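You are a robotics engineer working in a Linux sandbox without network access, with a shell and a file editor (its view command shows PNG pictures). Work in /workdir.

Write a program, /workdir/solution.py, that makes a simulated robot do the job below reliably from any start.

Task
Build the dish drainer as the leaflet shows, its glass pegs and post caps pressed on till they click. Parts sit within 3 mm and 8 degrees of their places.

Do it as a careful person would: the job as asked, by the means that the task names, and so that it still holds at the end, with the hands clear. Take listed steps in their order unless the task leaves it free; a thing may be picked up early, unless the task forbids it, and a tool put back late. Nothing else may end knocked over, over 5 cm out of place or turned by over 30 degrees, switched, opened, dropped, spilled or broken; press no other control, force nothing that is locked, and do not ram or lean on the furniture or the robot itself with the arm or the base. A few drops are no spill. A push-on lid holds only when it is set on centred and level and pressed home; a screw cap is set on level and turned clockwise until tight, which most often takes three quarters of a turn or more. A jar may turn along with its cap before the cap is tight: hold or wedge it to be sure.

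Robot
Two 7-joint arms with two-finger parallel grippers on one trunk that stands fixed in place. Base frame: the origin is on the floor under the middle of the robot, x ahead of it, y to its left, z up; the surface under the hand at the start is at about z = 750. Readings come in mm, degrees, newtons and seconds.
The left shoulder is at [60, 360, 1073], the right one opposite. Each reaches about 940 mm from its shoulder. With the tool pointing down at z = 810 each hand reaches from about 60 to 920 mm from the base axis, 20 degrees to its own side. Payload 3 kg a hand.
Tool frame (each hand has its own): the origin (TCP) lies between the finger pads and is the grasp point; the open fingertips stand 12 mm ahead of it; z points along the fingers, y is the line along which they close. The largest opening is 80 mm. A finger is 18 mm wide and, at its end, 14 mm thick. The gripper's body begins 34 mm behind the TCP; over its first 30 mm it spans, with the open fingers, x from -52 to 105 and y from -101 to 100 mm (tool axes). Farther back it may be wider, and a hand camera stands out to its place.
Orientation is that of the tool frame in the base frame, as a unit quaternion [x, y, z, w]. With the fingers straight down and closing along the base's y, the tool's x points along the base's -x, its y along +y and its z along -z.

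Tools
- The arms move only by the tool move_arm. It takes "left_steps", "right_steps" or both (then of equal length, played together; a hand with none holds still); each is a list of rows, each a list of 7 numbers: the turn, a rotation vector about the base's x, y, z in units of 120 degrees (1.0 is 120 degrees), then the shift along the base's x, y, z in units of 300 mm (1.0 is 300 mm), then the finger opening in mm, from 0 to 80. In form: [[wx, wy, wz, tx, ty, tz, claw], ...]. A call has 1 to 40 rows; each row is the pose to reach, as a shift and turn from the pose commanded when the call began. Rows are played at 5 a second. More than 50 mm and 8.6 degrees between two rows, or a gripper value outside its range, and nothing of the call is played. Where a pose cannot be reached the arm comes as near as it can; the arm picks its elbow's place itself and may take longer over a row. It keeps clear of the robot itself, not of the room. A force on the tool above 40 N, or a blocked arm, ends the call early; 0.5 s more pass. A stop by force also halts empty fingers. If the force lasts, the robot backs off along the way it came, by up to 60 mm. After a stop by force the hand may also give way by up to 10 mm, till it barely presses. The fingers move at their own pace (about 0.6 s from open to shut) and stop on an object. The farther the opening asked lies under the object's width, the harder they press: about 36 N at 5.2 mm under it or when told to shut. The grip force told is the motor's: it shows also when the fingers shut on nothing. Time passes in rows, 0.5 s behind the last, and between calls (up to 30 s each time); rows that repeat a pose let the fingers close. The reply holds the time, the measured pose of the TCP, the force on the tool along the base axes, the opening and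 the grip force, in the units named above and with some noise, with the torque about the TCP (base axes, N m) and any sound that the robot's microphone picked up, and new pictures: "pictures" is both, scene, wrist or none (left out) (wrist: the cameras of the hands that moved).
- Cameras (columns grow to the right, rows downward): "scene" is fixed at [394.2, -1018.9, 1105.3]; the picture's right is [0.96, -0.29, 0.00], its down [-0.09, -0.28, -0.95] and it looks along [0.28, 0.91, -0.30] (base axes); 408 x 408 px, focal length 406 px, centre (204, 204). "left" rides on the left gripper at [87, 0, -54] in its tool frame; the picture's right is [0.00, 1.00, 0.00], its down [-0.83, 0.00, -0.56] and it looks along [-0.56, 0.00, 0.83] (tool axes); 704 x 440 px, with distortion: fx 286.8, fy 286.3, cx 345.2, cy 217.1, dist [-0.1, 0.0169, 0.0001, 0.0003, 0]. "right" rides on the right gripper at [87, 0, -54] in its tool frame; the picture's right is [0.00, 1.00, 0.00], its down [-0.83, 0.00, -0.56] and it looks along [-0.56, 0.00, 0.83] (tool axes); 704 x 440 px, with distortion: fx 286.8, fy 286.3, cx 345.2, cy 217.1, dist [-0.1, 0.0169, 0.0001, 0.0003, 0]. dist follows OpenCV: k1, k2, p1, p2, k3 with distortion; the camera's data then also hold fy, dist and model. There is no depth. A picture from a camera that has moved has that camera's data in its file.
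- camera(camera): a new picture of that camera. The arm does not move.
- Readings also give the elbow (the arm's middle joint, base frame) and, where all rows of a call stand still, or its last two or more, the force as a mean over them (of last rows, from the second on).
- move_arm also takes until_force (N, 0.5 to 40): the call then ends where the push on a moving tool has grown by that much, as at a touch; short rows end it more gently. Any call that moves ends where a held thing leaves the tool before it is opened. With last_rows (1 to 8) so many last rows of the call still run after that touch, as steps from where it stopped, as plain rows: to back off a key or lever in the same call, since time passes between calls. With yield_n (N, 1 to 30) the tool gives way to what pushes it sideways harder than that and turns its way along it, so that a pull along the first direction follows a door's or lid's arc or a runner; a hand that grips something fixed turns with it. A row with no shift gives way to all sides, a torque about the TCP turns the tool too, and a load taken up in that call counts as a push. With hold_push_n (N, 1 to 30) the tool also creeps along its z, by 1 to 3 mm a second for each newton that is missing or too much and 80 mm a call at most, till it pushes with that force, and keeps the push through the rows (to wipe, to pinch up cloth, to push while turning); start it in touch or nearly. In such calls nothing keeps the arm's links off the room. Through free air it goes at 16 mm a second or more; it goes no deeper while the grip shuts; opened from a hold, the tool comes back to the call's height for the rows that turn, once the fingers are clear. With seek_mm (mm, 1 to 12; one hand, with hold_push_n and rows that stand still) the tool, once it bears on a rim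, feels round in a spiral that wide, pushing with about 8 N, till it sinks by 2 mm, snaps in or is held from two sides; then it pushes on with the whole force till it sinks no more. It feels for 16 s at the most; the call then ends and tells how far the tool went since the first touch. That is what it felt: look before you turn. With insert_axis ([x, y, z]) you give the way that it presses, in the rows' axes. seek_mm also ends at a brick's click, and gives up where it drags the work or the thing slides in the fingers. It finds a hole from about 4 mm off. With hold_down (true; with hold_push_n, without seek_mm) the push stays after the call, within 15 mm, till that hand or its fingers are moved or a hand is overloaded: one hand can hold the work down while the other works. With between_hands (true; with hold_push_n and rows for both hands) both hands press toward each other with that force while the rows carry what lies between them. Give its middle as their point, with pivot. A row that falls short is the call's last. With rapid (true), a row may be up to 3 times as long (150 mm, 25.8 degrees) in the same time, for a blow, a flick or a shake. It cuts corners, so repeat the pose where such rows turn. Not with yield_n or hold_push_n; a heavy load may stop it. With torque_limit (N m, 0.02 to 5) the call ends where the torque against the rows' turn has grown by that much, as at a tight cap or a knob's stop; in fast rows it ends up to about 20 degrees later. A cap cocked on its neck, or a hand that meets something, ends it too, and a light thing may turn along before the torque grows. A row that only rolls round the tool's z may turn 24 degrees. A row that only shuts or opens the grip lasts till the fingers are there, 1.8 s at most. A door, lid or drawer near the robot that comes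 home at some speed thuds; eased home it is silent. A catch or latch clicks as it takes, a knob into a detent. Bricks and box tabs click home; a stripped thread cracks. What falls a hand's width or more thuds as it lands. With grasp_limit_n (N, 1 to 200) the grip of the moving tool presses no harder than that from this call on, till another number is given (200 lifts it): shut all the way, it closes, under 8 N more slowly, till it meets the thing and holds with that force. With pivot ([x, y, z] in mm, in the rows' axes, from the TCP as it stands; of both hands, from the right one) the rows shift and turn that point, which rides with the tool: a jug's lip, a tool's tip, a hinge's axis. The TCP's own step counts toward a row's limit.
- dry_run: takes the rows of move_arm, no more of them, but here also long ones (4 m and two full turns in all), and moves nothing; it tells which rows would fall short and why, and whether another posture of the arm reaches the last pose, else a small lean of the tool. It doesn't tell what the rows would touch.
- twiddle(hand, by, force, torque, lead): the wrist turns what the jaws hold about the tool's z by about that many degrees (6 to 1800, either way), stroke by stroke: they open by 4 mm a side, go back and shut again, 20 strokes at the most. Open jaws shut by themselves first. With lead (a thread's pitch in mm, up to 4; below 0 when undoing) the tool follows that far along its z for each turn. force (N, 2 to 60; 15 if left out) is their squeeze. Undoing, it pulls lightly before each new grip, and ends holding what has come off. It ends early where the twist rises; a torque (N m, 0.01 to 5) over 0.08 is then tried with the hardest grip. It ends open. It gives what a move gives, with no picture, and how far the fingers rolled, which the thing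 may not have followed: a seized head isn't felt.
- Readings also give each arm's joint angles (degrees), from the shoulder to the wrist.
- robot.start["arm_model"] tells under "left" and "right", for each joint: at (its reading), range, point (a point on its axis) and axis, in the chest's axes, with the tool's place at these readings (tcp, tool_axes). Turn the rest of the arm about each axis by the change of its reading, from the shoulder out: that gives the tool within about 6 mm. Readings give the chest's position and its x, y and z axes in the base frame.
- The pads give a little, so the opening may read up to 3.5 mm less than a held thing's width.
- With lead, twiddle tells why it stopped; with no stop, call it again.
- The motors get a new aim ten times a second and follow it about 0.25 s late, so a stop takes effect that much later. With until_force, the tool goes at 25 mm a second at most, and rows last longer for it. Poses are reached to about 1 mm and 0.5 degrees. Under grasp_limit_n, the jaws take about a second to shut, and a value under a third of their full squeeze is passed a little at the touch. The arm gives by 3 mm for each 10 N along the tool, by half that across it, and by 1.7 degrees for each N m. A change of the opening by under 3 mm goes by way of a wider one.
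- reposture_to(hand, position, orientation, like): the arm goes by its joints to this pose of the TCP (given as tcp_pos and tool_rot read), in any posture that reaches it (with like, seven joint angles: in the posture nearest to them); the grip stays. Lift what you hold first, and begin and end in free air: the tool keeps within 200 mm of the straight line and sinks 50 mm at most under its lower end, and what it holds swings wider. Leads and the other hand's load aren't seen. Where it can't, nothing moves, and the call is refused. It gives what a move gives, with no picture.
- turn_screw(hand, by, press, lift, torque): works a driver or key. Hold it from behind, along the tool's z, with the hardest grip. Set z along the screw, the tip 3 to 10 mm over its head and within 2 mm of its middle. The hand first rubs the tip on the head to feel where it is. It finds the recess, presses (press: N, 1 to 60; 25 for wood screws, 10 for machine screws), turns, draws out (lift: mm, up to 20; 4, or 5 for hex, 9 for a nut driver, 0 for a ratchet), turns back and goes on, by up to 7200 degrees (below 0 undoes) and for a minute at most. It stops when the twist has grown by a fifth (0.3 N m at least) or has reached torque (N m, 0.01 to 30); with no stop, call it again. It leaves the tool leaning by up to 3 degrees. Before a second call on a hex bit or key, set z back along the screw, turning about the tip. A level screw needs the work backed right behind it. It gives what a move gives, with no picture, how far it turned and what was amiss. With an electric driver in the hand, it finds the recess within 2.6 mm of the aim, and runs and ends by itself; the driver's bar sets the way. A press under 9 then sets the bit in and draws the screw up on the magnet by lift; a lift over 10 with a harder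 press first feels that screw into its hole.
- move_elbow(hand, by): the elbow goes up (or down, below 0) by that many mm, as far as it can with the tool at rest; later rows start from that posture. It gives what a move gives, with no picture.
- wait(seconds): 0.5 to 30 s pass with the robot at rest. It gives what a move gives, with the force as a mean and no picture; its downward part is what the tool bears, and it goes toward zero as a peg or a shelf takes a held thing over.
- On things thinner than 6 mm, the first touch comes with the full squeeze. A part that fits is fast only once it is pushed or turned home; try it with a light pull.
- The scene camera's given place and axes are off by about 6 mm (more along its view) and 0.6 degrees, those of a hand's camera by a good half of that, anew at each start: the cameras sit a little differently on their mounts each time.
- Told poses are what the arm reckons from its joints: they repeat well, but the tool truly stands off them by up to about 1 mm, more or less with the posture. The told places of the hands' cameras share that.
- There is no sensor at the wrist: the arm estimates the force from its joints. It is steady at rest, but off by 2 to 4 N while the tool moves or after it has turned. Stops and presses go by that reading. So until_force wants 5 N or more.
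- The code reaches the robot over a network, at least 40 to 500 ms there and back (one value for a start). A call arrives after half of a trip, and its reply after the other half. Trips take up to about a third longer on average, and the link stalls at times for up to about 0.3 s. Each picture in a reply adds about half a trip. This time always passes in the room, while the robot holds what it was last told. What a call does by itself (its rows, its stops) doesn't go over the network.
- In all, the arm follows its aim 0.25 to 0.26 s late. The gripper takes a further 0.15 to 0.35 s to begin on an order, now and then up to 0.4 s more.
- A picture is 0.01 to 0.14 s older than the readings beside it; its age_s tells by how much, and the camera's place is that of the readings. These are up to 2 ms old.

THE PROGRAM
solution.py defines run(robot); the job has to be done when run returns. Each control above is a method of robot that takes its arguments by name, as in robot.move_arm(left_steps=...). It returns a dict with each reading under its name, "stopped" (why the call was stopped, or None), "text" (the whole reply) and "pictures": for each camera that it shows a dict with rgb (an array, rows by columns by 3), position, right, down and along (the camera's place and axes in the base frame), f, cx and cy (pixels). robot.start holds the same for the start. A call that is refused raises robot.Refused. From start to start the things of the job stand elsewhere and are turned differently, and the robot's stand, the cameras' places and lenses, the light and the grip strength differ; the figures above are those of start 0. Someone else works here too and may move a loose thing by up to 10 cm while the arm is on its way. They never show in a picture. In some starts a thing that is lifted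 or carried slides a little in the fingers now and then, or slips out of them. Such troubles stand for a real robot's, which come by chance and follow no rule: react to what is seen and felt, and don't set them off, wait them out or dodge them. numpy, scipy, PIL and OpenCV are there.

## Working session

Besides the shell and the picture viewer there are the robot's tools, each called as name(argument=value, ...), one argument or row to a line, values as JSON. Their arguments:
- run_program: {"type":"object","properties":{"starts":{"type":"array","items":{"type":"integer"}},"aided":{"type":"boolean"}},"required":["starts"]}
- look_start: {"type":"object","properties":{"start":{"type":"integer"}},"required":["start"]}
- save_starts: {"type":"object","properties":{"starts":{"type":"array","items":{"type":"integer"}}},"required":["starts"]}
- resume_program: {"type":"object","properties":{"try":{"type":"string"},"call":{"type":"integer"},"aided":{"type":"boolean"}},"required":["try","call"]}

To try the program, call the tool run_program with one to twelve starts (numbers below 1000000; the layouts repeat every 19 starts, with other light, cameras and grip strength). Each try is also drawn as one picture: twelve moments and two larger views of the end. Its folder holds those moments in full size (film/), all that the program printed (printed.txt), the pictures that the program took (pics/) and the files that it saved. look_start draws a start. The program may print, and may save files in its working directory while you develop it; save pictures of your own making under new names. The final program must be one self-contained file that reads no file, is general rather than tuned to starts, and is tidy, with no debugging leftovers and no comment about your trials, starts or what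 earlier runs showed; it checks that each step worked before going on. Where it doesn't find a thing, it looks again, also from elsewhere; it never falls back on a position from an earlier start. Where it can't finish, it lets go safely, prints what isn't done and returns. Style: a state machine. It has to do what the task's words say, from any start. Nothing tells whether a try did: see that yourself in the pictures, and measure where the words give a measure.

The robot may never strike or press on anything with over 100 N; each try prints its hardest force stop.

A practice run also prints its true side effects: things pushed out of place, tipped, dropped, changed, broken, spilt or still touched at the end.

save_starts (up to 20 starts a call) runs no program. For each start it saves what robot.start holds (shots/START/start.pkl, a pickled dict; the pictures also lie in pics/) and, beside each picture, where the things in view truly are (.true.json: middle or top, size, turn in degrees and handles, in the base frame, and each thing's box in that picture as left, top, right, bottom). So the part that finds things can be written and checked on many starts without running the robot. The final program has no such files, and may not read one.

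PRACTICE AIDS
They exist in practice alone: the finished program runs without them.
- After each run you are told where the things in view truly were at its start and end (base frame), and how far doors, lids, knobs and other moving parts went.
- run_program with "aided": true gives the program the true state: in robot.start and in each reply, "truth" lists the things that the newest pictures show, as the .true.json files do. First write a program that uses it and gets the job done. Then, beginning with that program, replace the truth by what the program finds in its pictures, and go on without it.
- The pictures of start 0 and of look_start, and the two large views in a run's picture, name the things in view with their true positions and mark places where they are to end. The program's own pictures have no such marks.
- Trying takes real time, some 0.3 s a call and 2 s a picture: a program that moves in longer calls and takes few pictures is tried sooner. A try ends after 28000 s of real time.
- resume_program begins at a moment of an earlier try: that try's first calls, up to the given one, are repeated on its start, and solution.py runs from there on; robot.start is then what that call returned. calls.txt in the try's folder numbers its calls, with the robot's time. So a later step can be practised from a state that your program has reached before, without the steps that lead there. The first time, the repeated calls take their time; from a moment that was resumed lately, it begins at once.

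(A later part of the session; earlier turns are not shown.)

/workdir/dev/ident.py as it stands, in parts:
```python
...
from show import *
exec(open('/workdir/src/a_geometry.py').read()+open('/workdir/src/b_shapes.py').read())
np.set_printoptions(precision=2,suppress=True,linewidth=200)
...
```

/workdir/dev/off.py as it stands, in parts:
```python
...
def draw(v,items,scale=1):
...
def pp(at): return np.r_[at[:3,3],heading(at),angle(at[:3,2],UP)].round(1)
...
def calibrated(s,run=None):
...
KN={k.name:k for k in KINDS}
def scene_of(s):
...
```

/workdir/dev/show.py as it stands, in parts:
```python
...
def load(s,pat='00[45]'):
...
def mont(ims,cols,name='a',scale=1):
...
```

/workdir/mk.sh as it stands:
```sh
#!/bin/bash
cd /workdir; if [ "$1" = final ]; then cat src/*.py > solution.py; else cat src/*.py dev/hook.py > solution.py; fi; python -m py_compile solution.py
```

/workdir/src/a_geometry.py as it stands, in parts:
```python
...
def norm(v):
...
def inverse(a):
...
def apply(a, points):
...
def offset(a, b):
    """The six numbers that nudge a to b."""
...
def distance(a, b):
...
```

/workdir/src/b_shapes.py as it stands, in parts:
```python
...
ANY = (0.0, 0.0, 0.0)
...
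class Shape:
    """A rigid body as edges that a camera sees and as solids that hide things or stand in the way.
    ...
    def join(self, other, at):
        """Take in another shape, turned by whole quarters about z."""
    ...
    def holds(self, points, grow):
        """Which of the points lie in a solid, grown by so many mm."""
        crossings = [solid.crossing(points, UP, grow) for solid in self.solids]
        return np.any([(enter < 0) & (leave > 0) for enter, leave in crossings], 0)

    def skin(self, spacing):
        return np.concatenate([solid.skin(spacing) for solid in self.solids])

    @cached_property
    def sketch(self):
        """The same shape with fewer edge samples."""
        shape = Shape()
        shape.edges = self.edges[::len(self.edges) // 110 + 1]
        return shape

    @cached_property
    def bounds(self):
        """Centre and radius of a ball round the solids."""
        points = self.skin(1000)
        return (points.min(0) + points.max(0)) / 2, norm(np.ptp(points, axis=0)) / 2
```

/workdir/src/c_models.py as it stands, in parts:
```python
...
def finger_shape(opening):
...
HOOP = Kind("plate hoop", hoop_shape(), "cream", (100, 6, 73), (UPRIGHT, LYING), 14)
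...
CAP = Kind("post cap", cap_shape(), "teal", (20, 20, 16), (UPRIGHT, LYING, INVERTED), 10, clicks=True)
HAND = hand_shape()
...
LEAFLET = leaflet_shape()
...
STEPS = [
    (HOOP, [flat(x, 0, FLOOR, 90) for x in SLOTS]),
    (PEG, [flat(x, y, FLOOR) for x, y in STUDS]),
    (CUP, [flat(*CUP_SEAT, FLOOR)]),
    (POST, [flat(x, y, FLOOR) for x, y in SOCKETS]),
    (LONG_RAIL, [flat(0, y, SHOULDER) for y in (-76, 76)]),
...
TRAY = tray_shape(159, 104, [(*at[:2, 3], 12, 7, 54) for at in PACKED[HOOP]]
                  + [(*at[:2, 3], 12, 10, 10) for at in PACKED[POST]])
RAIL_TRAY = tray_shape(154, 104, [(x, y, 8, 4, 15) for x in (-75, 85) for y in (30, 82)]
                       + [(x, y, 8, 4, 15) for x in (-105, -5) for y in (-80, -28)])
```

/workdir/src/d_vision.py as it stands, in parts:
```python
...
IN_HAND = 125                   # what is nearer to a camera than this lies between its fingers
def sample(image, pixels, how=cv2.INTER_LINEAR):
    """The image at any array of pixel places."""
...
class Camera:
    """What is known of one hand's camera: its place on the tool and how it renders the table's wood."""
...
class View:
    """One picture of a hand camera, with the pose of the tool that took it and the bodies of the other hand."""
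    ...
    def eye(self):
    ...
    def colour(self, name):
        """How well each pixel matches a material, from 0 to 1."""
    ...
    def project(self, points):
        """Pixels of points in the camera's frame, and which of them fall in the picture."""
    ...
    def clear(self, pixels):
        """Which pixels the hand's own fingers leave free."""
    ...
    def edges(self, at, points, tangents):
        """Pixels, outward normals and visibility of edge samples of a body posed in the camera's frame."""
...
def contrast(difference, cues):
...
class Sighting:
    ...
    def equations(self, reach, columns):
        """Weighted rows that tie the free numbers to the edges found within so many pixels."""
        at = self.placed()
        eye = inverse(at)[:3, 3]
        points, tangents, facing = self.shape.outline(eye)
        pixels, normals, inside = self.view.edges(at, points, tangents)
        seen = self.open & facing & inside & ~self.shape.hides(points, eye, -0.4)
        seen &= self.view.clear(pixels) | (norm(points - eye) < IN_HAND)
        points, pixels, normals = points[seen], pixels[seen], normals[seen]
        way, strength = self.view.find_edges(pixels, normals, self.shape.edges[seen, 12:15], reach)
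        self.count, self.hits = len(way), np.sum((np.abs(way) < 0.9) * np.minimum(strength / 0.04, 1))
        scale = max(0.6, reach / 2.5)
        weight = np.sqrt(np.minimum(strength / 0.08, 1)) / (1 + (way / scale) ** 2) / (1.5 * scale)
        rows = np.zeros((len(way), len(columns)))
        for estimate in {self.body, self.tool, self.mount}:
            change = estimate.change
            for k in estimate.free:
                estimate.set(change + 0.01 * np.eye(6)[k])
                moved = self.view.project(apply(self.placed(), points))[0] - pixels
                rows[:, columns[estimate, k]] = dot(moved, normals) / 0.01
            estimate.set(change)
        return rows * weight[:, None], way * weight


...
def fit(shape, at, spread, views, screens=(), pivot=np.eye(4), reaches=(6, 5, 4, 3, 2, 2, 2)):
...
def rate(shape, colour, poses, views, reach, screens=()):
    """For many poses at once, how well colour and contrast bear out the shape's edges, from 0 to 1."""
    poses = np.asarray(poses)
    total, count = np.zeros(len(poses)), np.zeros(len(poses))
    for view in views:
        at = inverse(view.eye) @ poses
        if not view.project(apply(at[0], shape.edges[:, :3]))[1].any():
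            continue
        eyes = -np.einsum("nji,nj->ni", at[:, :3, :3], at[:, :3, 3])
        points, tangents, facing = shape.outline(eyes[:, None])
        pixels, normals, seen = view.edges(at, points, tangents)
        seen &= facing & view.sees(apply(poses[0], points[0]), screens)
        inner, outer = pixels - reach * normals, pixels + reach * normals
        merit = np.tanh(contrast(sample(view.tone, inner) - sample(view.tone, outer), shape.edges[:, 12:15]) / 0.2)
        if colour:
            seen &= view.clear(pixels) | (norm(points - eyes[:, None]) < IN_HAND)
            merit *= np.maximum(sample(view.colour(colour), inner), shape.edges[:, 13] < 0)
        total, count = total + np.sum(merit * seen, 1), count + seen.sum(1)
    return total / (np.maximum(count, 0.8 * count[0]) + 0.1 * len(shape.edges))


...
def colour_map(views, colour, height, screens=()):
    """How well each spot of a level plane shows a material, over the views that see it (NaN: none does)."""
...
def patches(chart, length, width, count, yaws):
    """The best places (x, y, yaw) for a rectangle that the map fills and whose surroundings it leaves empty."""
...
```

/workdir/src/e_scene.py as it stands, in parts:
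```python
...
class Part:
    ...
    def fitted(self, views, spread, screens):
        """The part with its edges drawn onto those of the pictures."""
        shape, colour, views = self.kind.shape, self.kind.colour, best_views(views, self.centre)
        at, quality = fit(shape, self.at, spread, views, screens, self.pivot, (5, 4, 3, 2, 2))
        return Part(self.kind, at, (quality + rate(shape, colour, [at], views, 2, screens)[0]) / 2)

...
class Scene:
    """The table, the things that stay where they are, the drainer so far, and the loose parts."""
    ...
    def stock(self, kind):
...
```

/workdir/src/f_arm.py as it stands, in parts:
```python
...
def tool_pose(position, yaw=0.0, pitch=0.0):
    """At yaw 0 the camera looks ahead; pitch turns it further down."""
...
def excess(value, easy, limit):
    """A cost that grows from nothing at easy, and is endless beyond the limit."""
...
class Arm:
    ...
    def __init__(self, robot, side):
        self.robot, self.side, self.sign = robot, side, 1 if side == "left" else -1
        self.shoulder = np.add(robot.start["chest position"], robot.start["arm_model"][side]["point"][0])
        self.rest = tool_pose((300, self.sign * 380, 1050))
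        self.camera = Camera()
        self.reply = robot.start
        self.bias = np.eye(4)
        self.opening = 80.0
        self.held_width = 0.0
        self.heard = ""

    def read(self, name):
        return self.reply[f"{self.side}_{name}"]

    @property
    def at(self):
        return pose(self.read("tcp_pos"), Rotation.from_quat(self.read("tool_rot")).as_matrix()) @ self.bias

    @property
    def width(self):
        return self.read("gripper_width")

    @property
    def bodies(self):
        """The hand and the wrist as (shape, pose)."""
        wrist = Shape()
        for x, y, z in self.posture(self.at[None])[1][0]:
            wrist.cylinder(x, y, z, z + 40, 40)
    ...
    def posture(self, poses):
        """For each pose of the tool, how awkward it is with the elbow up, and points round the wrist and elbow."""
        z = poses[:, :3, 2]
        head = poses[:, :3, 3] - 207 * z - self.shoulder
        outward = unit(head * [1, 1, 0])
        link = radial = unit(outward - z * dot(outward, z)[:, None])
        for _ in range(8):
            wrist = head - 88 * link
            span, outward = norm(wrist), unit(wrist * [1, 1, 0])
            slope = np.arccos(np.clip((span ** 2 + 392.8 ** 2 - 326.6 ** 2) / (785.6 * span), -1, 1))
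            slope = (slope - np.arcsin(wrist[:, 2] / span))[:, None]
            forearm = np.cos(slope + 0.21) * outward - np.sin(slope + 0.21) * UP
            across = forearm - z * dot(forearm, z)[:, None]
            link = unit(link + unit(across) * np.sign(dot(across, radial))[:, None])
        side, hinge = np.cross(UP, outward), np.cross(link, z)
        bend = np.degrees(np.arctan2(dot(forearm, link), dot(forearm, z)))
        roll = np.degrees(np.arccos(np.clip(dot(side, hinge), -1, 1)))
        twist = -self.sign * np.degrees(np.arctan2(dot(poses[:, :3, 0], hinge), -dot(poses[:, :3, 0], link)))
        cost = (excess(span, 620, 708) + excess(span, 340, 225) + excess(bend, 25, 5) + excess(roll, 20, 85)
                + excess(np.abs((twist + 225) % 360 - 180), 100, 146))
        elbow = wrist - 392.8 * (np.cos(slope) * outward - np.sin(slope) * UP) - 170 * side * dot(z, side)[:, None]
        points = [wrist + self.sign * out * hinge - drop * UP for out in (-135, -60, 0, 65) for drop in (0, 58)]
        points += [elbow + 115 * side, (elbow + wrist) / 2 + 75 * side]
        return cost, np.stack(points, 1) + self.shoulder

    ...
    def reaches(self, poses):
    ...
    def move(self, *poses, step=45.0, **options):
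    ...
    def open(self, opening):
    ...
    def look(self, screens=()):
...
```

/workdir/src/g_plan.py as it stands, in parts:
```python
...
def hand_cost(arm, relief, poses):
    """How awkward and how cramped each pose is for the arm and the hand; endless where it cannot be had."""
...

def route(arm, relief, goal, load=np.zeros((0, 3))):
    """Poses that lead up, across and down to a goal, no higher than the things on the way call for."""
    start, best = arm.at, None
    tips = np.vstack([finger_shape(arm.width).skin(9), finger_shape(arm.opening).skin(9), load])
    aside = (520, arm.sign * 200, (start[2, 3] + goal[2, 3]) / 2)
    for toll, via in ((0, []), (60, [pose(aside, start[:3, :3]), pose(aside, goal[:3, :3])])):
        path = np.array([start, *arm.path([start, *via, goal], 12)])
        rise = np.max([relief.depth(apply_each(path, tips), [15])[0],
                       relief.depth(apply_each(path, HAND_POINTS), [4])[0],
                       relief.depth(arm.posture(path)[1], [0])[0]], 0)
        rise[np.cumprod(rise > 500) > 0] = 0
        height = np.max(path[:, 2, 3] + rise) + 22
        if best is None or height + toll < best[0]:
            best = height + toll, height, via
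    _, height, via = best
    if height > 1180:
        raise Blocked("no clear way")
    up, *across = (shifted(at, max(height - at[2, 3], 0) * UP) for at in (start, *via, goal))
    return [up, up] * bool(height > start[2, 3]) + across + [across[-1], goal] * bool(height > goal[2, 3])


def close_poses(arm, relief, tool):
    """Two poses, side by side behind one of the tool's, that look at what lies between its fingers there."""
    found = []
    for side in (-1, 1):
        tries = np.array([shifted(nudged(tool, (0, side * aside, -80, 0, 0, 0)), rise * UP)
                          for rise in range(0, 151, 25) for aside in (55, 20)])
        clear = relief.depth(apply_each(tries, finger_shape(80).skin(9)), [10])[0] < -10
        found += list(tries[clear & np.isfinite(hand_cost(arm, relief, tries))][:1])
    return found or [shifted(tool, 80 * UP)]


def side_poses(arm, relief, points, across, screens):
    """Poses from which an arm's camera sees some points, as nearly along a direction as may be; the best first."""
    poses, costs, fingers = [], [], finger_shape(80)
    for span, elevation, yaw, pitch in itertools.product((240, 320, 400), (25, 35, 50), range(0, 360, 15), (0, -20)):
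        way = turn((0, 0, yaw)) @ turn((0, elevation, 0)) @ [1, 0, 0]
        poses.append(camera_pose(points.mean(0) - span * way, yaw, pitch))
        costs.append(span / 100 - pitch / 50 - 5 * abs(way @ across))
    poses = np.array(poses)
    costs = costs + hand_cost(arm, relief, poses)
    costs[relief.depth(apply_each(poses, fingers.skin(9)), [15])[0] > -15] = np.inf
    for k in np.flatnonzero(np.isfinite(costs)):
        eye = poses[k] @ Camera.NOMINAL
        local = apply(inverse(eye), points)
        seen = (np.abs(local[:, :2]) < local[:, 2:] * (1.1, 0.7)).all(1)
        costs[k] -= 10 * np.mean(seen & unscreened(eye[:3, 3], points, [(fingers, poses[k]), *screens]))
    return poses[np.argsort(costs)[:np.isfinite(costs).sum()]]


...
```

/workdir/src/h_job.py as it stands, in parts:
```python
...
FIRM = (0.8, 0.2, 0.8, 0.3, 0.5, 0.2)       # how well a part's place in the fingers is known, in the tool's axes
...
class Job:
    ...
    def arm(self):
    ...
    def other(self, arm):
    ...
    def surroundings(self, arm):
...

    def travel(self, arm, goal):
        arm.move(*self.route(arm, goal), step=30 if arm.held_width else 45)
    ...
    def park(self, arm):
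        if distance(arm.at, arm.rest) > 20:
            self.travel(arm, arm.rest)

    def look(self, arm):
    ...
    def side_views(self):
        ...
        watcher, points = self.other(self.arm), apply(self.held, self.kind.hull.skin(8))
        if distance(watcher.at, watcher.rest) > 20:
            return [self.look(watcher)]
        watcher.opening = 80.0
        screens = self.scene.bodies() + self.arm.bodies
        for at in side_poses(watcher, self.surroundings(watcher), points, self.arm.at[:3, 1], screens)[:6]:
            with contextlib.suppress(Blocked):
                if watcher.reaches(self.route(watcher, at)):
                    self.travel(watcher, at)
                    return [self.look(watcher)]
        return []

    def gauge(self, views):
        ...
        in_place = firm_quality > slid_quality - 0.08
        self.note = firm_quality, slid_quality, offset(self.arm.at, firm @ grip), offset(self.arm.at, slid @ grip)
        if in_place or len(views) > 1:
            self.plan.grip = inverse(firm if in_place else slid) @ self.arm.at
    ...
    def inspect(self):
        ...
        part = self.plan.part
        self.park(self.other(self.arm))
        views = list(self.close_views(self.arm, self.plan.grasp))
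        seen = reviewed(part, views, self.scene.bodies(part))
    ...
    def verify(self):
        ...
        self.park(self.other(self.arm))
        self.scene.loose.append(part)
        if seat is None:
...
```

```bash
cd /workdir && tail -4 runs/010_start4/log.txt; tail -30 runs/010_start4/trace.txt | cut -c1-260
```

```text
inspect #8-9 t68 1s (0.66 [0.3 0.2 -0.2 0.0 0.0 0.0])
align #10-11 t99 1s (0.59 0.59 [0.2 -0.0 0.6 -0.0 -0.1 -0.0] [0.5 -0.2 1.4 1.2 -0.8 -0.6]) base (0.87 0.85) [0.5 0.8 -0.1 0.0]
insert  t104 0s (True [0.2 0.2 -0.0 0.1 -0.2 -0.1] )
SETBACK the left arm fell short
16.60 survey l 5 [530.3 330.0 987.8] err [0.3 -0.2 -1.2] [-0.2 -0.6 -0.2] F [1.4 -1.0 0.7] w 80.00 q (0 5 4 122 1 74 3)  
17.80 survey l 2 [530.6 329.8 986.6] err [-0.0 0.0 0.3] [0.0 0.2 -0.0] F [0.0 -0.9 0.4] w 80.00 q (0 5 4 122 1 74 2) {'pictures': 'wrist'} 
20.70 survey l 6 [300.0 380.0 1050.0] err [0.8 -0.0 1.0] [-0.2 0.1 0.1] F [-0.4 -0.5 0.9] w 80.00 q (-4 -61 -1 169 -1 72 -4)  
22.70 survey r 6 [530.3 -380.0 987.8] err [-0.2 -0.6 0.7] [-0.2 0.6 -0.1] F [1.4 -0.7 -1.1] w 80.00 q (1 6 -4 122 -1 76 -2)  
23.90 survey r 2 [530.1 -380.6 988.5] err [-0.8 0.4 0.1] [-0.0 -0.2 0.0] F [1.9 -1.2 -1.8] w 80.00 q (1 5 -4 122 -1 75 -2) {'pictures': 'wrist'} 
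25.90 survey r 5 [720.3 -380.0 987.8] err [0.3 0.1 0.4] [0.2 0.1 -0.1] F [0.8 -0.2 -0.7] w 80.00 q (0 40 -3 69 1 93 -2)  
27.10 survey r 2 [720.6 -379.9 988.3] err [-0.4 -0.2 -0.7] [0.0 0.0 0.0] F [1.3 -0.2 -0.9] w 80.00 q (0 40 -3 69 1 93 -2) {'pictures': 'wrist'} 
29.40 survey r 6 [720.3 -120.0 987.8] err [0.1 0.9 0.1] [-0.1 -0.0 0.0] F [0.2 -0.4 -2.5] w 80.00 q (16 52 3 48 4 100 19)  
30.60 survey r 2 [720.4 -119.1 987.9] err [0.4 -1.1 0.1] [0.1 -0.0 -0.1] F [0.4 0.1 -2.3] w 80.00 q (16 52 3 48 4 100 19) {'pictures': 'wrist'} 
32.70 survey r 5 [530.3 -120.0 987.8] err [-0.1 -0.3 0.2] [-0.0 -0.3 0.3] F [2.4 0.1 -1.5] w 80.00 q (18 13 6 112 8 75 21)  
33.90 survey r 2 [530.2 -120.3 988.0] err [0.1 -0.0 0.1] [-0.0 0.2 -0.0] F [2.2 0.5 -1.6] w 80.00 q (18 13 6 112 8 76 21) {'pictures': 'wrist'} 
37.20 survey r 8 [300.0 -380.0 1050.0] err [0.2 0.4 -0.1] [-0.0 0.0 -0.0] F [0.3 0.8 -0.5] w 80.00 q (4 -62 -8 169 -8 72 2)  
64.30 inspect l 16 [686.2 241.8 893.3] err [0.1 -0.2 0.1] [-0.1 0.1 0.1] F [4.1 -0.2 2.0] w 80.00 q (-2 28 10 109 15 42 88)  
65.50 inspect l 2 [686.3 241.6 893.4] err [0.1 0.0 0.1] [0.0 0.0 0.0] F [4.3 -0.4 1.9] w 80.00 q (-2 28 10 109 15 42 88) {'pictures': 'wrist'} 
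67.30 inspect l 3 [576.2 239.2 893.3] err [-1.3 0.8 -0.7] [0.1 0.1 -0.2] F [5.3 -2.4 0.8] w 80.00 q (-2 13 13 133 22 34 83)  
68.50 inspect l 2 [575.0 240.0 892.6] err [0.4 -0.1 -0.1] [-0.1 0.1 -0.0] F [5.1 -1.7 1.0] w 80.00 q (-2 13 13 133 22 34 84) {'pictures': 'wrist'} 
70.80 grasp l 2 [575.5 239.9 892.4] err [0.0 0.0 0.1] [0.0 0.0 0.0] F [5.5 -1.4 0.9] w 21.80 q (-2 13 13 133 22 34 84)  
72.50 grasp l 4 [631.5 220.1 850.8] err [0.1 -0.2 0.1] [0.1 0.1 0.1] F [3.2 -1.9 1.9] w 21.80 q (0 26 12 121 18 32 87)  
75.00 grasp l 9 [631.5 220.1 815.8] err [-0.1 -0.4 0.2] [0.1 0.1 0.1] F [0.2 1.2 1.4] w 21.80 q (0 30 12 120 19 28 86) {'until_force': 8} 
76.80 grasp l 3 [631.4 219.6 816.1] err [-0.1 0.1 0.0] [0.0 0.0 0.0] F [-0.2 0.9 1.1] w 5.00 q (0 30 12 120 19 28 86)  
78.70 grasp l 5 [631.3 219.7 841.1] err [-0.1 0.2 0.2] [0.0 0.0 -0.0] F [-0.5 1.3 -2.7] w 5.00 q (0 27 11 121 19 31 86)  
86.90 carry l 32 [556.2 -27.5 846.3] err [-0.9 -0.6 0.6] [0.2 -0.3 -0.1] F [-7.4 1.0 -1.1] w 5.00 q (14 40 31 101 -39 59 -36)  
88.10 align l 2 [555.3 -28.1 846.9] err [0.0 0.2 0.0] [0.0 0.0 0.0] F [-7.5 1.0 -2.5] w 5.00 q (14 40 31 101 -39 59 -36) {'pictures': 'wrist'} 
96.70 align r 22 [730.8 -129.2 907.0] err [-0.9 -0.3 0.5] [-0.0 -0.1 -0.1] F [1.5 -5.3 -5.6] w 80.00 q (-123 -53 127 85 44 65 -154)  
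99.30 align r 2 [729.5 -130.3 907.2] err [-0.1 0.4 0.2] [0.1 -0.0 0.0] F [1.4 -5.9 -6.2] w 80.00 q (-132 -45 142 86 30 59 -147) {'pictures': 'wrist'} 
100.80 insert l 2 [555.5 -28.5 836.7] err [0.3 -0.4 -0.2] [0.2 0.3 -0.4] F [-7.2 -0.1 -1.8] w 5.00 q (14 41 31 100 -40 58 -36)  
102.00 insert l 2 [555.7 -28.6 835.9] err [0.2 0.3 -0.1] [-0.3 -0.1 0.0] F [-7.6 1.6 -2.2] w 5.00 q (14 41 31 101 -40 58 -36)  
104.10 insert l 6 [555.5 -28.5 812.7] err [0.1 -0.1 6.0] [-0.2 -0.1 -0.1] F [1.3 -0.8 2.3] w 5.00 q (15 42 30 100 -41 56 -35) {'until_force': 8} ((stopped in row 6 (left hand) the force on the tool changed by as much as was asked; the commanded pose now lies o
105.70 release l 2 [555.7 -28.6 818.6] err [0.0 0.0 -0.1] [0.0 0.0 0.0] F [1.0 -0.6 1.4] w 14.00 q (15 42 30 100 -41 56 -35)  
107.30 release l 4 [555.7 -28.6 858.1] err [0.1 0.3 -10.1] [0.0 0.2 0.0] F [0.1 -0.4 0.1] w 14.00 q (14 39 31 101 -39 59 -36)  ((left hand out of reach, approached as far as the arm can row 4 (row 4: the arm would meet the other arm; short by 10.0 mm and 0.0 d
```

```bash
cd /workdir && python - <<'E'
p='src/f_arm.py';s=open(p).read()
s=s.replace('''        self.rest = tool_pose((300, self.sign * 380, 1050))
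''','''        self.rest = tool_pose((300, self.sign * 380, 1050))
        self.ready = tool_pose((510, self.sign * 360, 1010))    # unfolded far enough to turn the tool
''')
s=s.replace('''                + excess(np.abs((twist + 225) % 360 - 180), 100, 146))''','''                + excess(np.abs((twist + 225) % 360 - 180), 100, 146)
                + excess(norm((head + self.shoulder)[:, :2] - self.rest[:2, 3] * (1, -1)), 340, 250))''')
s=s.replace('''        points += [elbow + 115 * side, (elbow + wrist) / 2 + 75 * side]''','''        points += [head, elbow + 115 * side, (elbow + wrist) / 2 + 75 * side]''')
open(p,'w').write(s)
p='src/g_plan.py';s=open(p).read()
s=s.replace('''def route(arm, relief, goal, load=np.zeros((0, 3))):''','''def route(arm, relief, goal, load):''').replace('''    start, best = arm.at, None
''','''    start, best = arm.ready if arm.resting else arm.at, None
''').replace('''    return [up, up] * bool(height > start[2, 3]) + across + [across[-1], goal] * bool(height > goal[2, 3])''','''    ascent, descent = [up, up] * bool(height > start[2, 3]), [across[-1], goal] * bool(height > goal[2, 3])
    return [start] * arm.resting + ascent + across + descent''')
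s=s.replace('''def side_poses(arm, relief, points, across, screens):
    """Poses from which an arm's camera sees some points, as nearly along a direction as may be; the best first."""
    poses, costs, fingers = [], [], finger_shape(80)''','''def side_poses(arm, holder, relief, points, screens):
    """Poses from which an arm's camera sees points of what the other arm holds from the side; the best first."""
    poses, costs, fingers, across = [], [], finger_shape(80), holder.at[:3, 1]''').replace('''    costs = costs + hand_cost(arm, relief, poses)
''','''    apart = norm(arm.posture(poses)[1][:, :, None] - holder.posture(holder.at[None])[1]).min((1, 2))
    costs = costs + hand_cost(arm, relief, poses) + excess(apart, 220, 110)
''')
open(p,'w').write(s)
p='src/f_arm.py';s=open(p).read()
s=s.replace('''    @property
    def bodies(self):''','''    @property
    def resting(self):
        return bool(distance(self.at, self.rest) < 20)

    @property
    def bodies(self):''')
open(p,'w').write(s)
p='src/h_job.py';s=open(p).read()
s=s.replace('''        if distance(arm.at, arm.rest) > 20:
            self.travel(arm, arm.rest)
''','''        if not arm.resting:
            self.travel(arm, arm.ready)
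            arm.move(arm.rest)
''').replace('''        if distance(watcher.at, watcher.rest) > 20:
            return [self.look(watcher)]
''','').replace("side_poses(watcher, self.surroundings(watcher), points, self.arm.at[:3, 1], screens)","side_poses(watcher, self.arm, self.surroundings(watcher), points, screens)")
s=s.replace('''            with contextlib.suppress(Blocked):
                if watcher.reaches(self.route(watcher, at)):
                    self.travel(watcher, at)
                    return [self.look(watcher)]
''','''            if self.can_travel(watcher, at):
                self.travel(watcher, at)
                view = self.look(watcher)
                self.park(watcher)
                return [view]
''').replace('''    def travel(self, arm, goal):''','''    def can_travel(self, arm, goal):
        try:
            return arm.reaches(self.route(arm, goal))
        except Blocked:
            return False

    def travel(self, arm, goal):''')
s=s.replace('''        self.note = firm_quality, slid_quality, offset(self.arm.at, firm @ grip), offset(self.arm.at, slid @ grip)
''','''        self.note = [*self.note, firm_quality, offset(self.arm.at, firm @ grip)[[0, 2, 4]], slid_quality, offset(self.arm.at, slid @ grip)[[0, 2, 4]]]
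''').replace('''        self.park(self.other(self.arm))
        self.scene.loose.append(part)''','''        self.scene.loose.append(part)''')
open(p,'w').write(s)
E
sed -i '/^import contextlib/d' src/a_geometry.py; ./mk.sh
```

```text
(no output)
```

run_program(
  starts=[4],
  aided=true,
)

```text
start 4: the program ran to its end; ended at 546 s after 230 calls; force stops 0; side effects: none; picture: runs/011_start4/film.png
truly, at the start (base frame, mm): drainer base middle [561.0, -29.0, 766.0], turned 169.0 degrees; plate hoop middle [452.0, 215.0, 795.0], turned 1.0 degrees; plate hoop middle [497.0, 216.0, 795.0], turned 1.0 degrees; plate hoop middle [542.0, 217.0, 795.0], turned 1.0 degrees; plate hoop middle [587.0, 218.0, 795.0], turned 1.0 degrees; plate hoop middle [632.0, 219.0, 795.0], turned 1.0 degrees; cutlery cup middle [434.0, 450.0, 794.0], turned 174.0 degrees; corner post middle [447.0, 321.0, 817.0], turned 91.0 degrees; corner post middle [499.0, 322.0, 817.0], turned 91.0 degrees; corner post middle [551.0, 323.0, 817.0], turned 91.0 degrees; corner post middle [603.0, 325.0, 817.0], turned 91.0 degrees; long rail middle [541.0, -202.0, 772.0], turned -3.0 degrees; short rail middle [497.0, -473.0, 756.0], turned -133.0 degrees; long rail middle [538.0, -254.0, 772.0], turned -3.0 degrees; short rail middle [473.0, -363.0, 772.0], turned -93.0 degrees; glass peg middle [655.0, 326.0, 798.0], turned 91.0 degrees
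truly, at the end (base frame, mm): drainer base middle [561.0, -29.0, 766.0], turned 169.0 degrees; plate hoop middle [523.0, -22.0, 797.0], turned 169.0 degrees; plate hoop middle [497.0, 216.0, 795.0], turned 1.0 degrees; plate hoop middle [621.0, -41.0, 797.0], turned -11.0 degrees; plate hoop middle [653.0, -48.0, 797.0], turned -11.0 degrees; plate hoop middle [588.0, -34.0, 797.0], turned 169.0 degrees; cutlery cup middle [434.0, 450.0, 794.0], turned 174.0 degrees; corner post middle [447.0, 321.0, 817.0], turned 91.0 degrees; corner post middle [499.0, 322.0, 817.0], turned 91.0 degrees; corner post middle [551.0, 323.0, 817.0], turned 91.0 degrees; corner post middle [603.0, 325.0, 817.0], turned 91.0 degrees; long rail middle [541.0, -202.0, 772.0], turned -3.0 degrees; short rail middle [497.0, -473.0, 756.0], turned -133.0 degrees; long rail middle [538.0, -254.0, 772.0], turned -3.0 degrees; short rail middle [473.0, -363.0, 772.0], turned -93.0 degrees; glass peg middle [655.0, 326.0, 798.0], turned 91.0 degrees
Setback: a plate hoop is not where it was seen
Setback: no way to get at a plate hoop
Setback: a plate hoop is not where it was seen
Setback: no way to get at a plate hoop
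Setback: a plate hoop lies otherwise than it seemed
Setback: no way to get at a plate hoop
Setback: a plate hoop is not where it was seen
Setback: no way to get at a plate hoop
Not done: 1 x plate hoop
Not done: 2 x glass peg
Not done: 1 x cutlery cup
Not done: 4 x corner post
Not done: 2 x long rail
Not done: 2 x short rail
Not done: 4 x post cap
cpu 72 pics 71
```

```bash
cd /workdir; tail -n +2 runs/011_start4/log.txt | cut -c1-200
```

```text
choose  t39 1s  == plate hoop left 2.20 [451.7 215.1 794.5] -> [523.6 -21.6 760.1] seat lean 15 15
inspect #8-9 t77 1s (0.57 [0.7 0.1 -0.3 0.0 0.0 -0.5])
align #10-11 t113 1s (0.38 [0.1 -0.2 0.0] 0.49 [-14.7 -7.5 -1.1] 0.45 [0.6 0.0 0.2] 0.49 [0.8 0.2 0.3]) base (0.89 0.86) [0.6 0.8 -0.0 -0.0]
insert  t118 0s (True [0.2 0.3 -0.1 0.0 0.3 -0.3] )
verify #12-12 t125 0s (0.65 [-0.1 -0.5 -0.0 -0.1 0.4 0.0]) base (0.89) [0.0 -0.1 -0.2 -0.0]
choose  t125 0s  == plate hoop right 4.82 [496.9 216.4 794.5] -> [555.3 -28.4 759.9] seat lean 0 0
SETBACK a plate hoop is not where it was seen
inspect #13-13 t137 3s (0.40 [0.6 -0.5 0.6 0.0 0.0 -0.2])
choose  t137 1s  == plate hoop left 1.92 [631.6 219.8 794.5] -> [587.7 -34.8 759.9] seat lean 15 15
inspect #14-15 t156 1s (0.67 [0.3 0.3 -0.2 0.0 0.0 -0.0])
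align #16-17 t192 1s (0.55 [0.1 -0.1 0.0] 0.64 [-7.3 2.6 -8.9] 0.57 [-0.0 0.1 0.0] 0.58 [-0.4 0.0 0.3]) base (0.80 0.77) [-0.4 0.0 0.0 0.1]
insert  t197 0s (True [0.1 0.3 0.0 -0.0 0.2 0.1] )
verify #18-18 t204 0s (0.66 [-0.4 -0.3 -0.3 0.0 -0.0 0.1]) base (0.85) [0.5 0.0 -0.0 -0.1]
choose  t204 0s  == plate hoop right 4.14 [541.7 217.6 794.4] -> [620.0 -41.2 759.9] seat lean 0 0
inspect #19-20 t219 1s (0.57 [0.3 -0.5 0.8 0.0 0.0 0.1])
align #21-21 t235 0s (0.51 [-0.0 0.0 -0.0] 0.52 [-0.1 0.5 -0.1]) base (0.81) [-1.3 -1.0 0.8 0.1]
insert  t245 0s (True [0.5 -0.4 0.0 -0.1 0.2 -0.2] )
verify #22-22 t251 0s (0.46 [0.4 -0.4 -0.1 -0.1 -0.1 -0.2]) base (0.81) [-0.1 0.1 0.2 -0.0]
choose  t251 0s  == plate hoop right 4.54 [586.8 218.7 794.4] -> [653.9 -46.9 760.8] seat lean 0 0
inspect #23-23 t256 0s (0.75 [0.7 -0.9 0.1 0.0 0.0 0.0])
align #24-24 t272 0s (0.52 [0.3 -0.2 0.1] 0.53 [2.7 -0.3 -3.1]) base (0.73) [0.1 -0.1 -0.2 0.0]
insert  t282 0s (True [0.4 -0.6 -0.8 -0.3 0.0 -0.1] )
verify #25-25 t289 0s (0.48 [0.2 -0.3 -0.3 -0.1 -0.0 -0.1]) base (0.76) [-0.3 0.2 0.1 0.0]
SETBACK no way to get at a plate hoop
search #26-41 t370 6s  (rail [541.0 -202.0 773.0] 0 0.72) (rail [539.0 -254.0 773.0] 0 0.70) (rail [498.0 -472.0 756.0] 0 0.90) (rail [474.0 -363.0 772.0] 0 0.89) ( cup [434.0 452.0 792.0] 0 0.63) ( c
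choose  t370 0s  == plate hoop right 4.83 [496.8 216.7 794.5] -> [556.1 -27.9 760.1] seat lean 0 0
SETBACK a plate hoop is not where it was seen
inspect #42-42 t378 3s (0.39 [0.1 -0.5 0.7 0.0 0.0 -0.1])
SETBACK no way to get at a plate hoop
search #43-50 t423 4s  (rail [541.0 -202.0 773.0] 0 0.72) (rail [539.0 -254.0 773.0] 0 0.70) (rail [498.0 -472.0 756.0] 0 0.90) (rail [474.0 -363.0 772.0] 0 0.89) ( cup [434.0 452.0 792.0] 0 0.63) ( c
choose  t423 0s  == plate hoop left 2.60 [776.9 148.2 791.4] -> [556.2 -28.0 760.5] seat lean 17 0
SETBACK a plate hoop lies otherwise than it seemed
inspect #51-52 t437 1s (0.54 [-29.4 -2.6 -6.3 -24.2 35.9 -8.4])
SETBACK no way to get at a plate hoop
search #53-68 t520 12s  (rail [541.0 -202.0 773.0] 0 0.72) (rail [539.0 -254.0 773.0] 0 0.70) (rail [498.0 -472.0 756.0] 0 0.90) (rail [474.0 -363.0 772.0] 0 0.89) ( cup [434.0 452.0 792.0] 0 0.63) ( 
choose  t520 0s  == plate hoop left 2.68 [779.3 143.9 787.8] -> [556.2 -27.7 760.0] seat lean 17 0
SETBACK a plate hoop is not where it was seen
inspect #69-70 t537 4s (0.24 [-6.0 1.4 5.1 2.8 7.8 -2.9])
SETBACK no way to get at a plate hoop
```

```bash
cd /workdir/dev && cat >> off.py <<'E'
class Run:
    def __init__(s,name):
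        s.D=pickle.load(open(sorted(glob.glob(f'/workdir/runs/{name}/shots.pkl') or glob.glob(f'/workdir/runs/{name}*/shots.pkl'))[-1],'rb'));s.sh=s.D['shots'];s.cams={h:Camera() for h in ('left','right')}
        for h,c in s.cams.items(): c.mount,c.wood=s.sh[-1]['state']['cams'][h]
    def view(s,k):
        x=s.sh[k];p=dict(x['pic']);p['rgb']=cv2.imdecode(p['rgb'],1);o,w,_=x['state']['arms']['left' if x['hand']=='right' else 'right']
        v=View(s.cams[x['hand']],p,x['tool'],x['w'],[(HAND,o),(finger_shape(w),o)]);v.rgb=p['rgb'];return v
    def scene(s,k):
        t=s.sh[k]['state'];sc=Scene();sc.base,sc.ground,sc.table=t['base'],s.D['ground'],s.D['table']
        sc.trays=list(zip((TRAY,RAIL_TRAY),t['trays']));sc.leaflet=[(LEAFLET,a) for a in t['leaflet']];sc.loose=[Part(KN[n],a,m,mv) for n,a,m,mv in t['loose']]
        sc.fitted=[(KN[n],dict(STEPS)[KN[n]][i]) for n,i in t['fitted']];return sc
    def plan(s,k): return s.sh[k]['state']['plan']
    def part(s,k,sc): return min(sc.loose,key=lambda q:distance(q.at,s.plan(k)['at']))
    def held(s,k): p=s.plan(k);return s.sh[k]['state']['arms'][p['arm']][0]@inverse(p['grip'])
def crop(v,items,point,half=110,scale=2):
    im=draw(v,items,scale);u=(v.size-1-v.project(apply(inverse(v.eye),point))[0])*scale
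    return cv2.getRectSubPix(np.ascontiguousarray(im),(int(2*half*scale),)*2,tuple(map(float,u)))
E
cat > t.py <<'E'
from off import *
R=Run('011');ims=[]
for k in (13,8):
    v=R.view(k);a=R.plan(k)['at'];c=apply(a,(0,0,35));ims+=[crop(v,[],c),crop(v,[(HOOP.shape,a)],c)]
v=R.view(10);a=R.held(10);ims+=[crop(v,[(HOOP.shape,a)],apply(a,(0,0,10)),147,1.5)]
v=R.view(11);ims+=[crop(v,[],apply(a,(0,0,30)))]
mont(ims,3)
E
OMP_NUM_THREADS=1 timeout 550 python t.py
```

```text
(no output)
```

View /workdir/view/a.png

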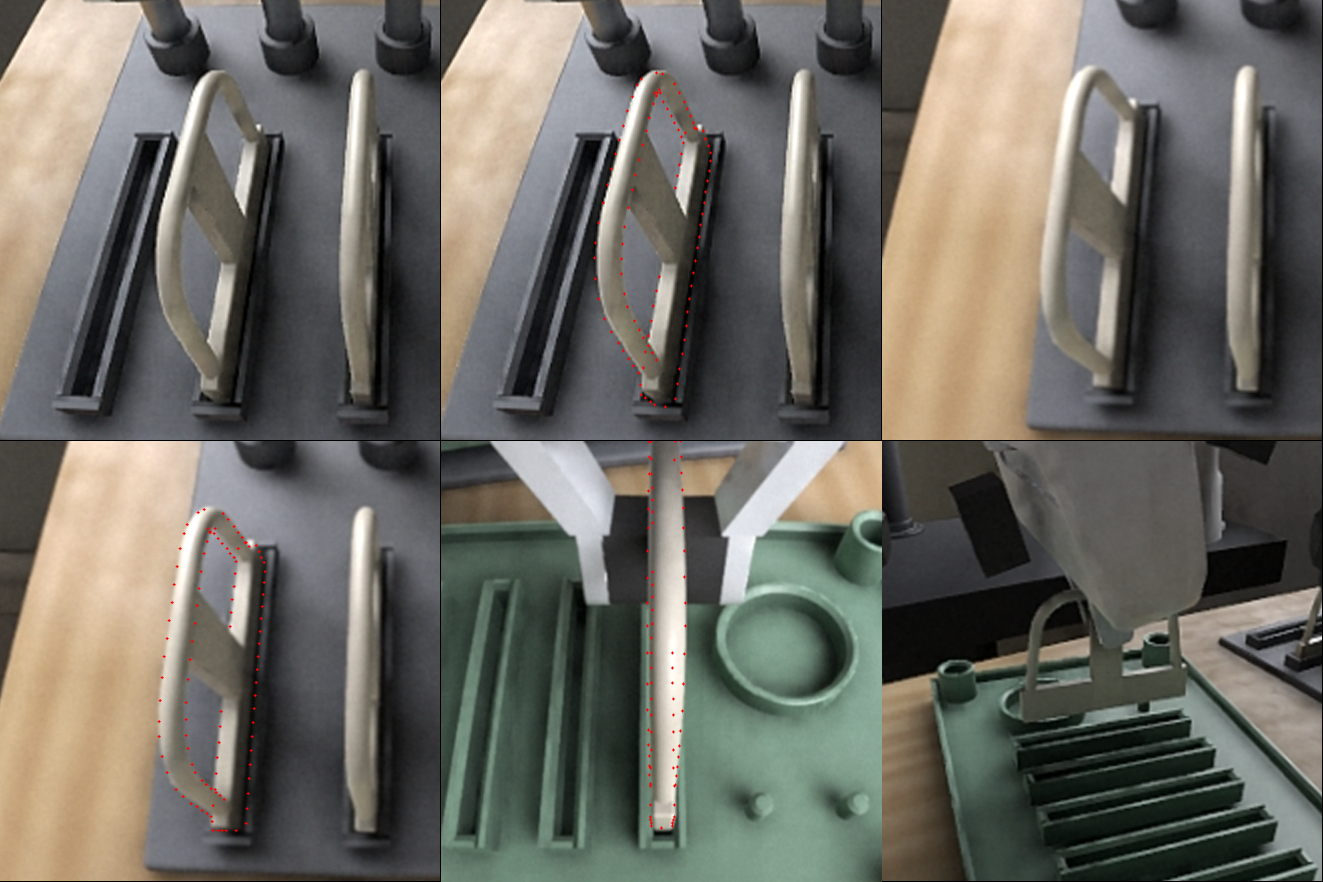

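```bash
cd /workdir && python - <<'E'
p='src/d_vision.py';s=open(p).read()
s=s.replace('''        self.count, self.hits = len(way), np.sum((np.abs(way) < 0.9) * np.minimum(strength / 0.04, 1))
''','''        on_edge = np.abs(way) < np.maximum(0.9, 0.65 * self.view.focal[0] / norm(points - eye))
        self.count, self.hits = len(way), np.sum(on_edge * np.minimum(strength / 0.04, 1))
''')
open(p,'w').write(s)
p='src/b_shapes.py';s=open(p).read()
s=s.replace('''    @cached_property
    def bounds(self):''','''    @cached_property
    def plain(self):
        """The same shape without colour cues, for any background."""
        shape = Shape()
        shape.join(self, np.eye(4))
        shape.edges[:, 12:15] = ANY
        return shape

    @cached_property
    def bounds(self):''')
open(p,'w').write(s)
p='src/g_plan.py';s=open(p).read()
s=s.replace("for rise in range(0, 151, 25) for aside in (55, 20)])","for rise in range(0, 151, 25) for aside in (55, 20, -10)])")
open(p,'w').write(s)
E
cd dev; cat > t.py <<'E'
from off import *
R=Run('011');ims=[]
for k,x in enumerate(R.sh[:26]+R.sh[51:53]):
    if x['tag']=='survey':continue
    k=k if k<26 else k+25
    v=R.view(k);sc=R.scene(k)
    if x['tag']=='align':
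        a=R.held(k);print(k,x['tag'],x['hand'],[round(fit(sh,a,FIRM,[v],sc.bodies(),R.plan(k)['grip'])[1],2) for sh in (HOOP.shape,HOOP.shape.plain)]);continue
    p=R.part(k,sc);scr=sc.bodies(p);a,q=fit(HOOP.shape,p.at,(2,2,1,0,0,2),[v],scr)
    print(k,x['tag'],x['hand'],np.round([q,fit(HOOP.shape.plain,p.at,(2,2,1,0,0,2),[v],scr)[1],rate(HOOP.shape,'cream',[a],[v],2,scr)[0],rate(HOOP.shape,'cream',[a],[v],3.5,scr)[0],rate(HOOP.shape,None,[a],[v],3.5,scr)[0]],2))
    if k in(13,22,51):ims+=[draw(v,[(HOOP.shape,a)]),(255*v.colour('cream')[::-1,::-1]).astype(np.uint8)]
mont(ims,2,scale=.7)
E
OMP_NUM_THREADS=1 timeout 550 python t.py
```

```text
8 inspect left [0.5  0.85 0.28 0.28 0.29]
9 inspect left [0.8  0.84 0.59 0.57 0.57]
10 align left [np.float64(0.55), np.float64(0.82)]
11 align right [np.float64(0.4), np.float64(0.8)]
12 verify left [0.73 0.77 0.62 0.67 0.68]
13 inspect right [0.5  0.89 0.31 0.29 0.29]
14 inspect left [0.61 0.85 0.44 0.45 0.46]
15 inspect left [0.84 0.86 0.66 0.67 0.67]
16 align left [np.float64(0.6), np.float64(0.76)]
17 align right [np.float64(0.59), np.float64(0.87)]
18 verify left [0.7  0.74 0.64 0.68 0.68]
19 inspect right [0.63 0.89 0.37 0.34 0.37]
20 inspect right [0.71 0.79 0.48 0.46 0.46]
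21 align right [np.float64(0.57), np.float64(0.78)]
22 verify right [0.55 0.82 0.36 0.36 0.37]
23 inspect right [0.87 0.88 0.64 0.63 0.64]
24 align right [np.float64(0.6), np.float64(0.82)]
25 verify right [0.57 0.86 0.37 0.37 0.38]
51 inspect left [0.22 0.31 0.17 0.18 0.22]
52 inspect left [0.33 0.45 0.23 0.23 0.26]
```

View /workdir/view/a.png

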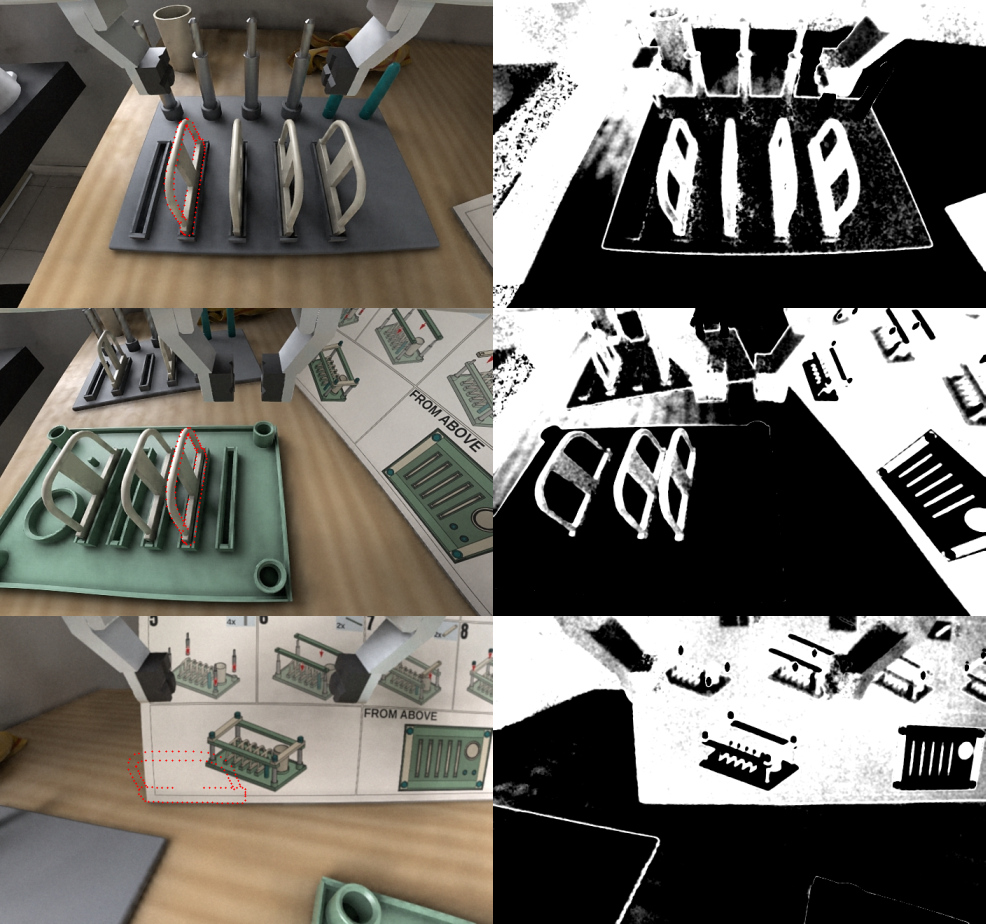

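```bash
cd /workdir && python - <<'E'
p='src/d_vision.py';s=open(p).read()
s=s.replace('''        merit = np.tanh(contrast(sample(view.tone, inner) - sample(view.tone, outer), shape.edges[:, 12:15]) / 0.2)
        if colour:
            seen &= view.clear(pixels) | (norm(points - eyes[:, None]) < IN_HAND)
''','''        step = sample(view.tone, inner) - sample(view.tone, outer)
        merit = np.tanh(contrast(step, shape.edges[:, 12:15]) / 0.2)
        if colour:
            seen &= view.clear(pixels) | (norm(points - eyes[:, None]) < IN_HAND)
            merit = np.maximum(merit, np.tanh(norm(step) / 0.2) * (1 - sample(view.colour(colour), outer)))
''')
open(p,'w').write(s)
p='src/e_scene.py';s=open(p).read()
s=s.replace('''        at, quality = fit(shape, self.at, spread, views, screens, self.pivot, (5, 4, 3, 2, 2))
''','''        at = fit(shape, self.at, spread, views, screens, self.pivot, (5, 4, 3))[0]
        at, quality = fit(shape.plain, at, spread, views, screens, self.pivot, (2, 2))
''')
open(p,'w').write(s)
E
cd dev; OMP_NUM_THREADS=1 timeout 570 python det.py 0 4 5 8 12 13 14 15
```

```text
0 L[907. -75.   2.] 0.9 | hoop 1 m.76 | post 1 m.77 | peg 0 m.80 | lo 1 m.84 | sh 1 m.91/0.43 | cup 0 m.89/0.40 | cap 0 m.76 23s
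4 L[815.  -9.  10.] 1.0 | hoop 1 m.63 | post 1 m.74 | peg 1 m.89 | lo 1 m.88/0.20 | sh 1 m.88/0.38 | cup 1 m.74/0.38 | cap 0 m.73 23s
5 L[800.  94.  -4.] 0.8 | hoop 1 m.59 | post 1 m.76 | peg 1 m.95 | lo 1 m.77 | sh 2 m.85/0.44 | cup 1 m.82/0.31 | cap 0 m.77 22s
8 L[912. 198.  -4.] 0.8 | hoop 1 m.70 | post 1 m.77 | peg 1 m.92 | lo 1 m.84 | sh 1 m.79/0.42 t18 | cup 14 m.58 t13 | cap 0 m.83 22s
12 L[858. 117.   6.] 0.8 | hoop 1 m.70 | post 1 m.76 | peg 1 m.93 | lo 1 m.86 | sh 1 m.83/0.45 | cup 1 m.72/0.54 t90 | cap 0 m.39 t90 22s
13 L[857. -55.  -3.] 0.9 | hoop 1 m.70 | post 1 m.71 | peg 0 m.80 | lo 1 m.85/0.31 | sh 1 m.89/0.48 | cup 1 m.91/0.44 | cap 0 m.82 23s
14 L[885.  91.  -6.] 0.8 | hoop 1 m.68 | post 1 m.71 | peg 1 m.85 | lo 1 m.86 | sh 1 m.89/0.45 | cup 1 m.83/0.51 | cap 0 m.77 22s
15 L[913.  50.   1.] 0.9 | hoop 1 m.71 | post 1 m.74 | peg 1 m.67 | lo 0 m.82/0.30 | sh 1 m.89/0.31 | cup 0 m.88 | cap 0 m.80/0.43 23s
```

```bash
cd /workdir/dev; cat > t.py <<'E'
from off import *
ims=[]
D,c,vs,B=calibrated(12);sc=scene_of(12);print([pp(p.at).round().tolist() for p in sc.stock(CAP)])
print([np.round(x) for x in patches(colour_map(vs[:8],'teal',760),20,20,7,[0])])
ims=[draw(vs[k],[(CAP.shape,p.at) for p in sc.stock(CAP)]) for k in (0,1)]
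mont(ims,2,scale=.8)
E
OMP_NUM_THREADS=1 timeout 550 python t.py
```

```text
[[778.0, -6.0, 750.0, -3.0, 0.0], [431.0, -34.0, 750.0, -4.0, 0.0], [841.0, -252.0, 750.0, -1.0, 0.0], [714.0, 515.0, 758.0, -99.0, 90.0]]
[array([ 840., -250.,    0.]), array([778.,  -5.,   0.]), array([792.,  38.,   0.]), array([430., -32.,   0.]), array([760., 495.,   0.]), array([708., 502.,   0.]), array([710., 520.,   0.])]
```

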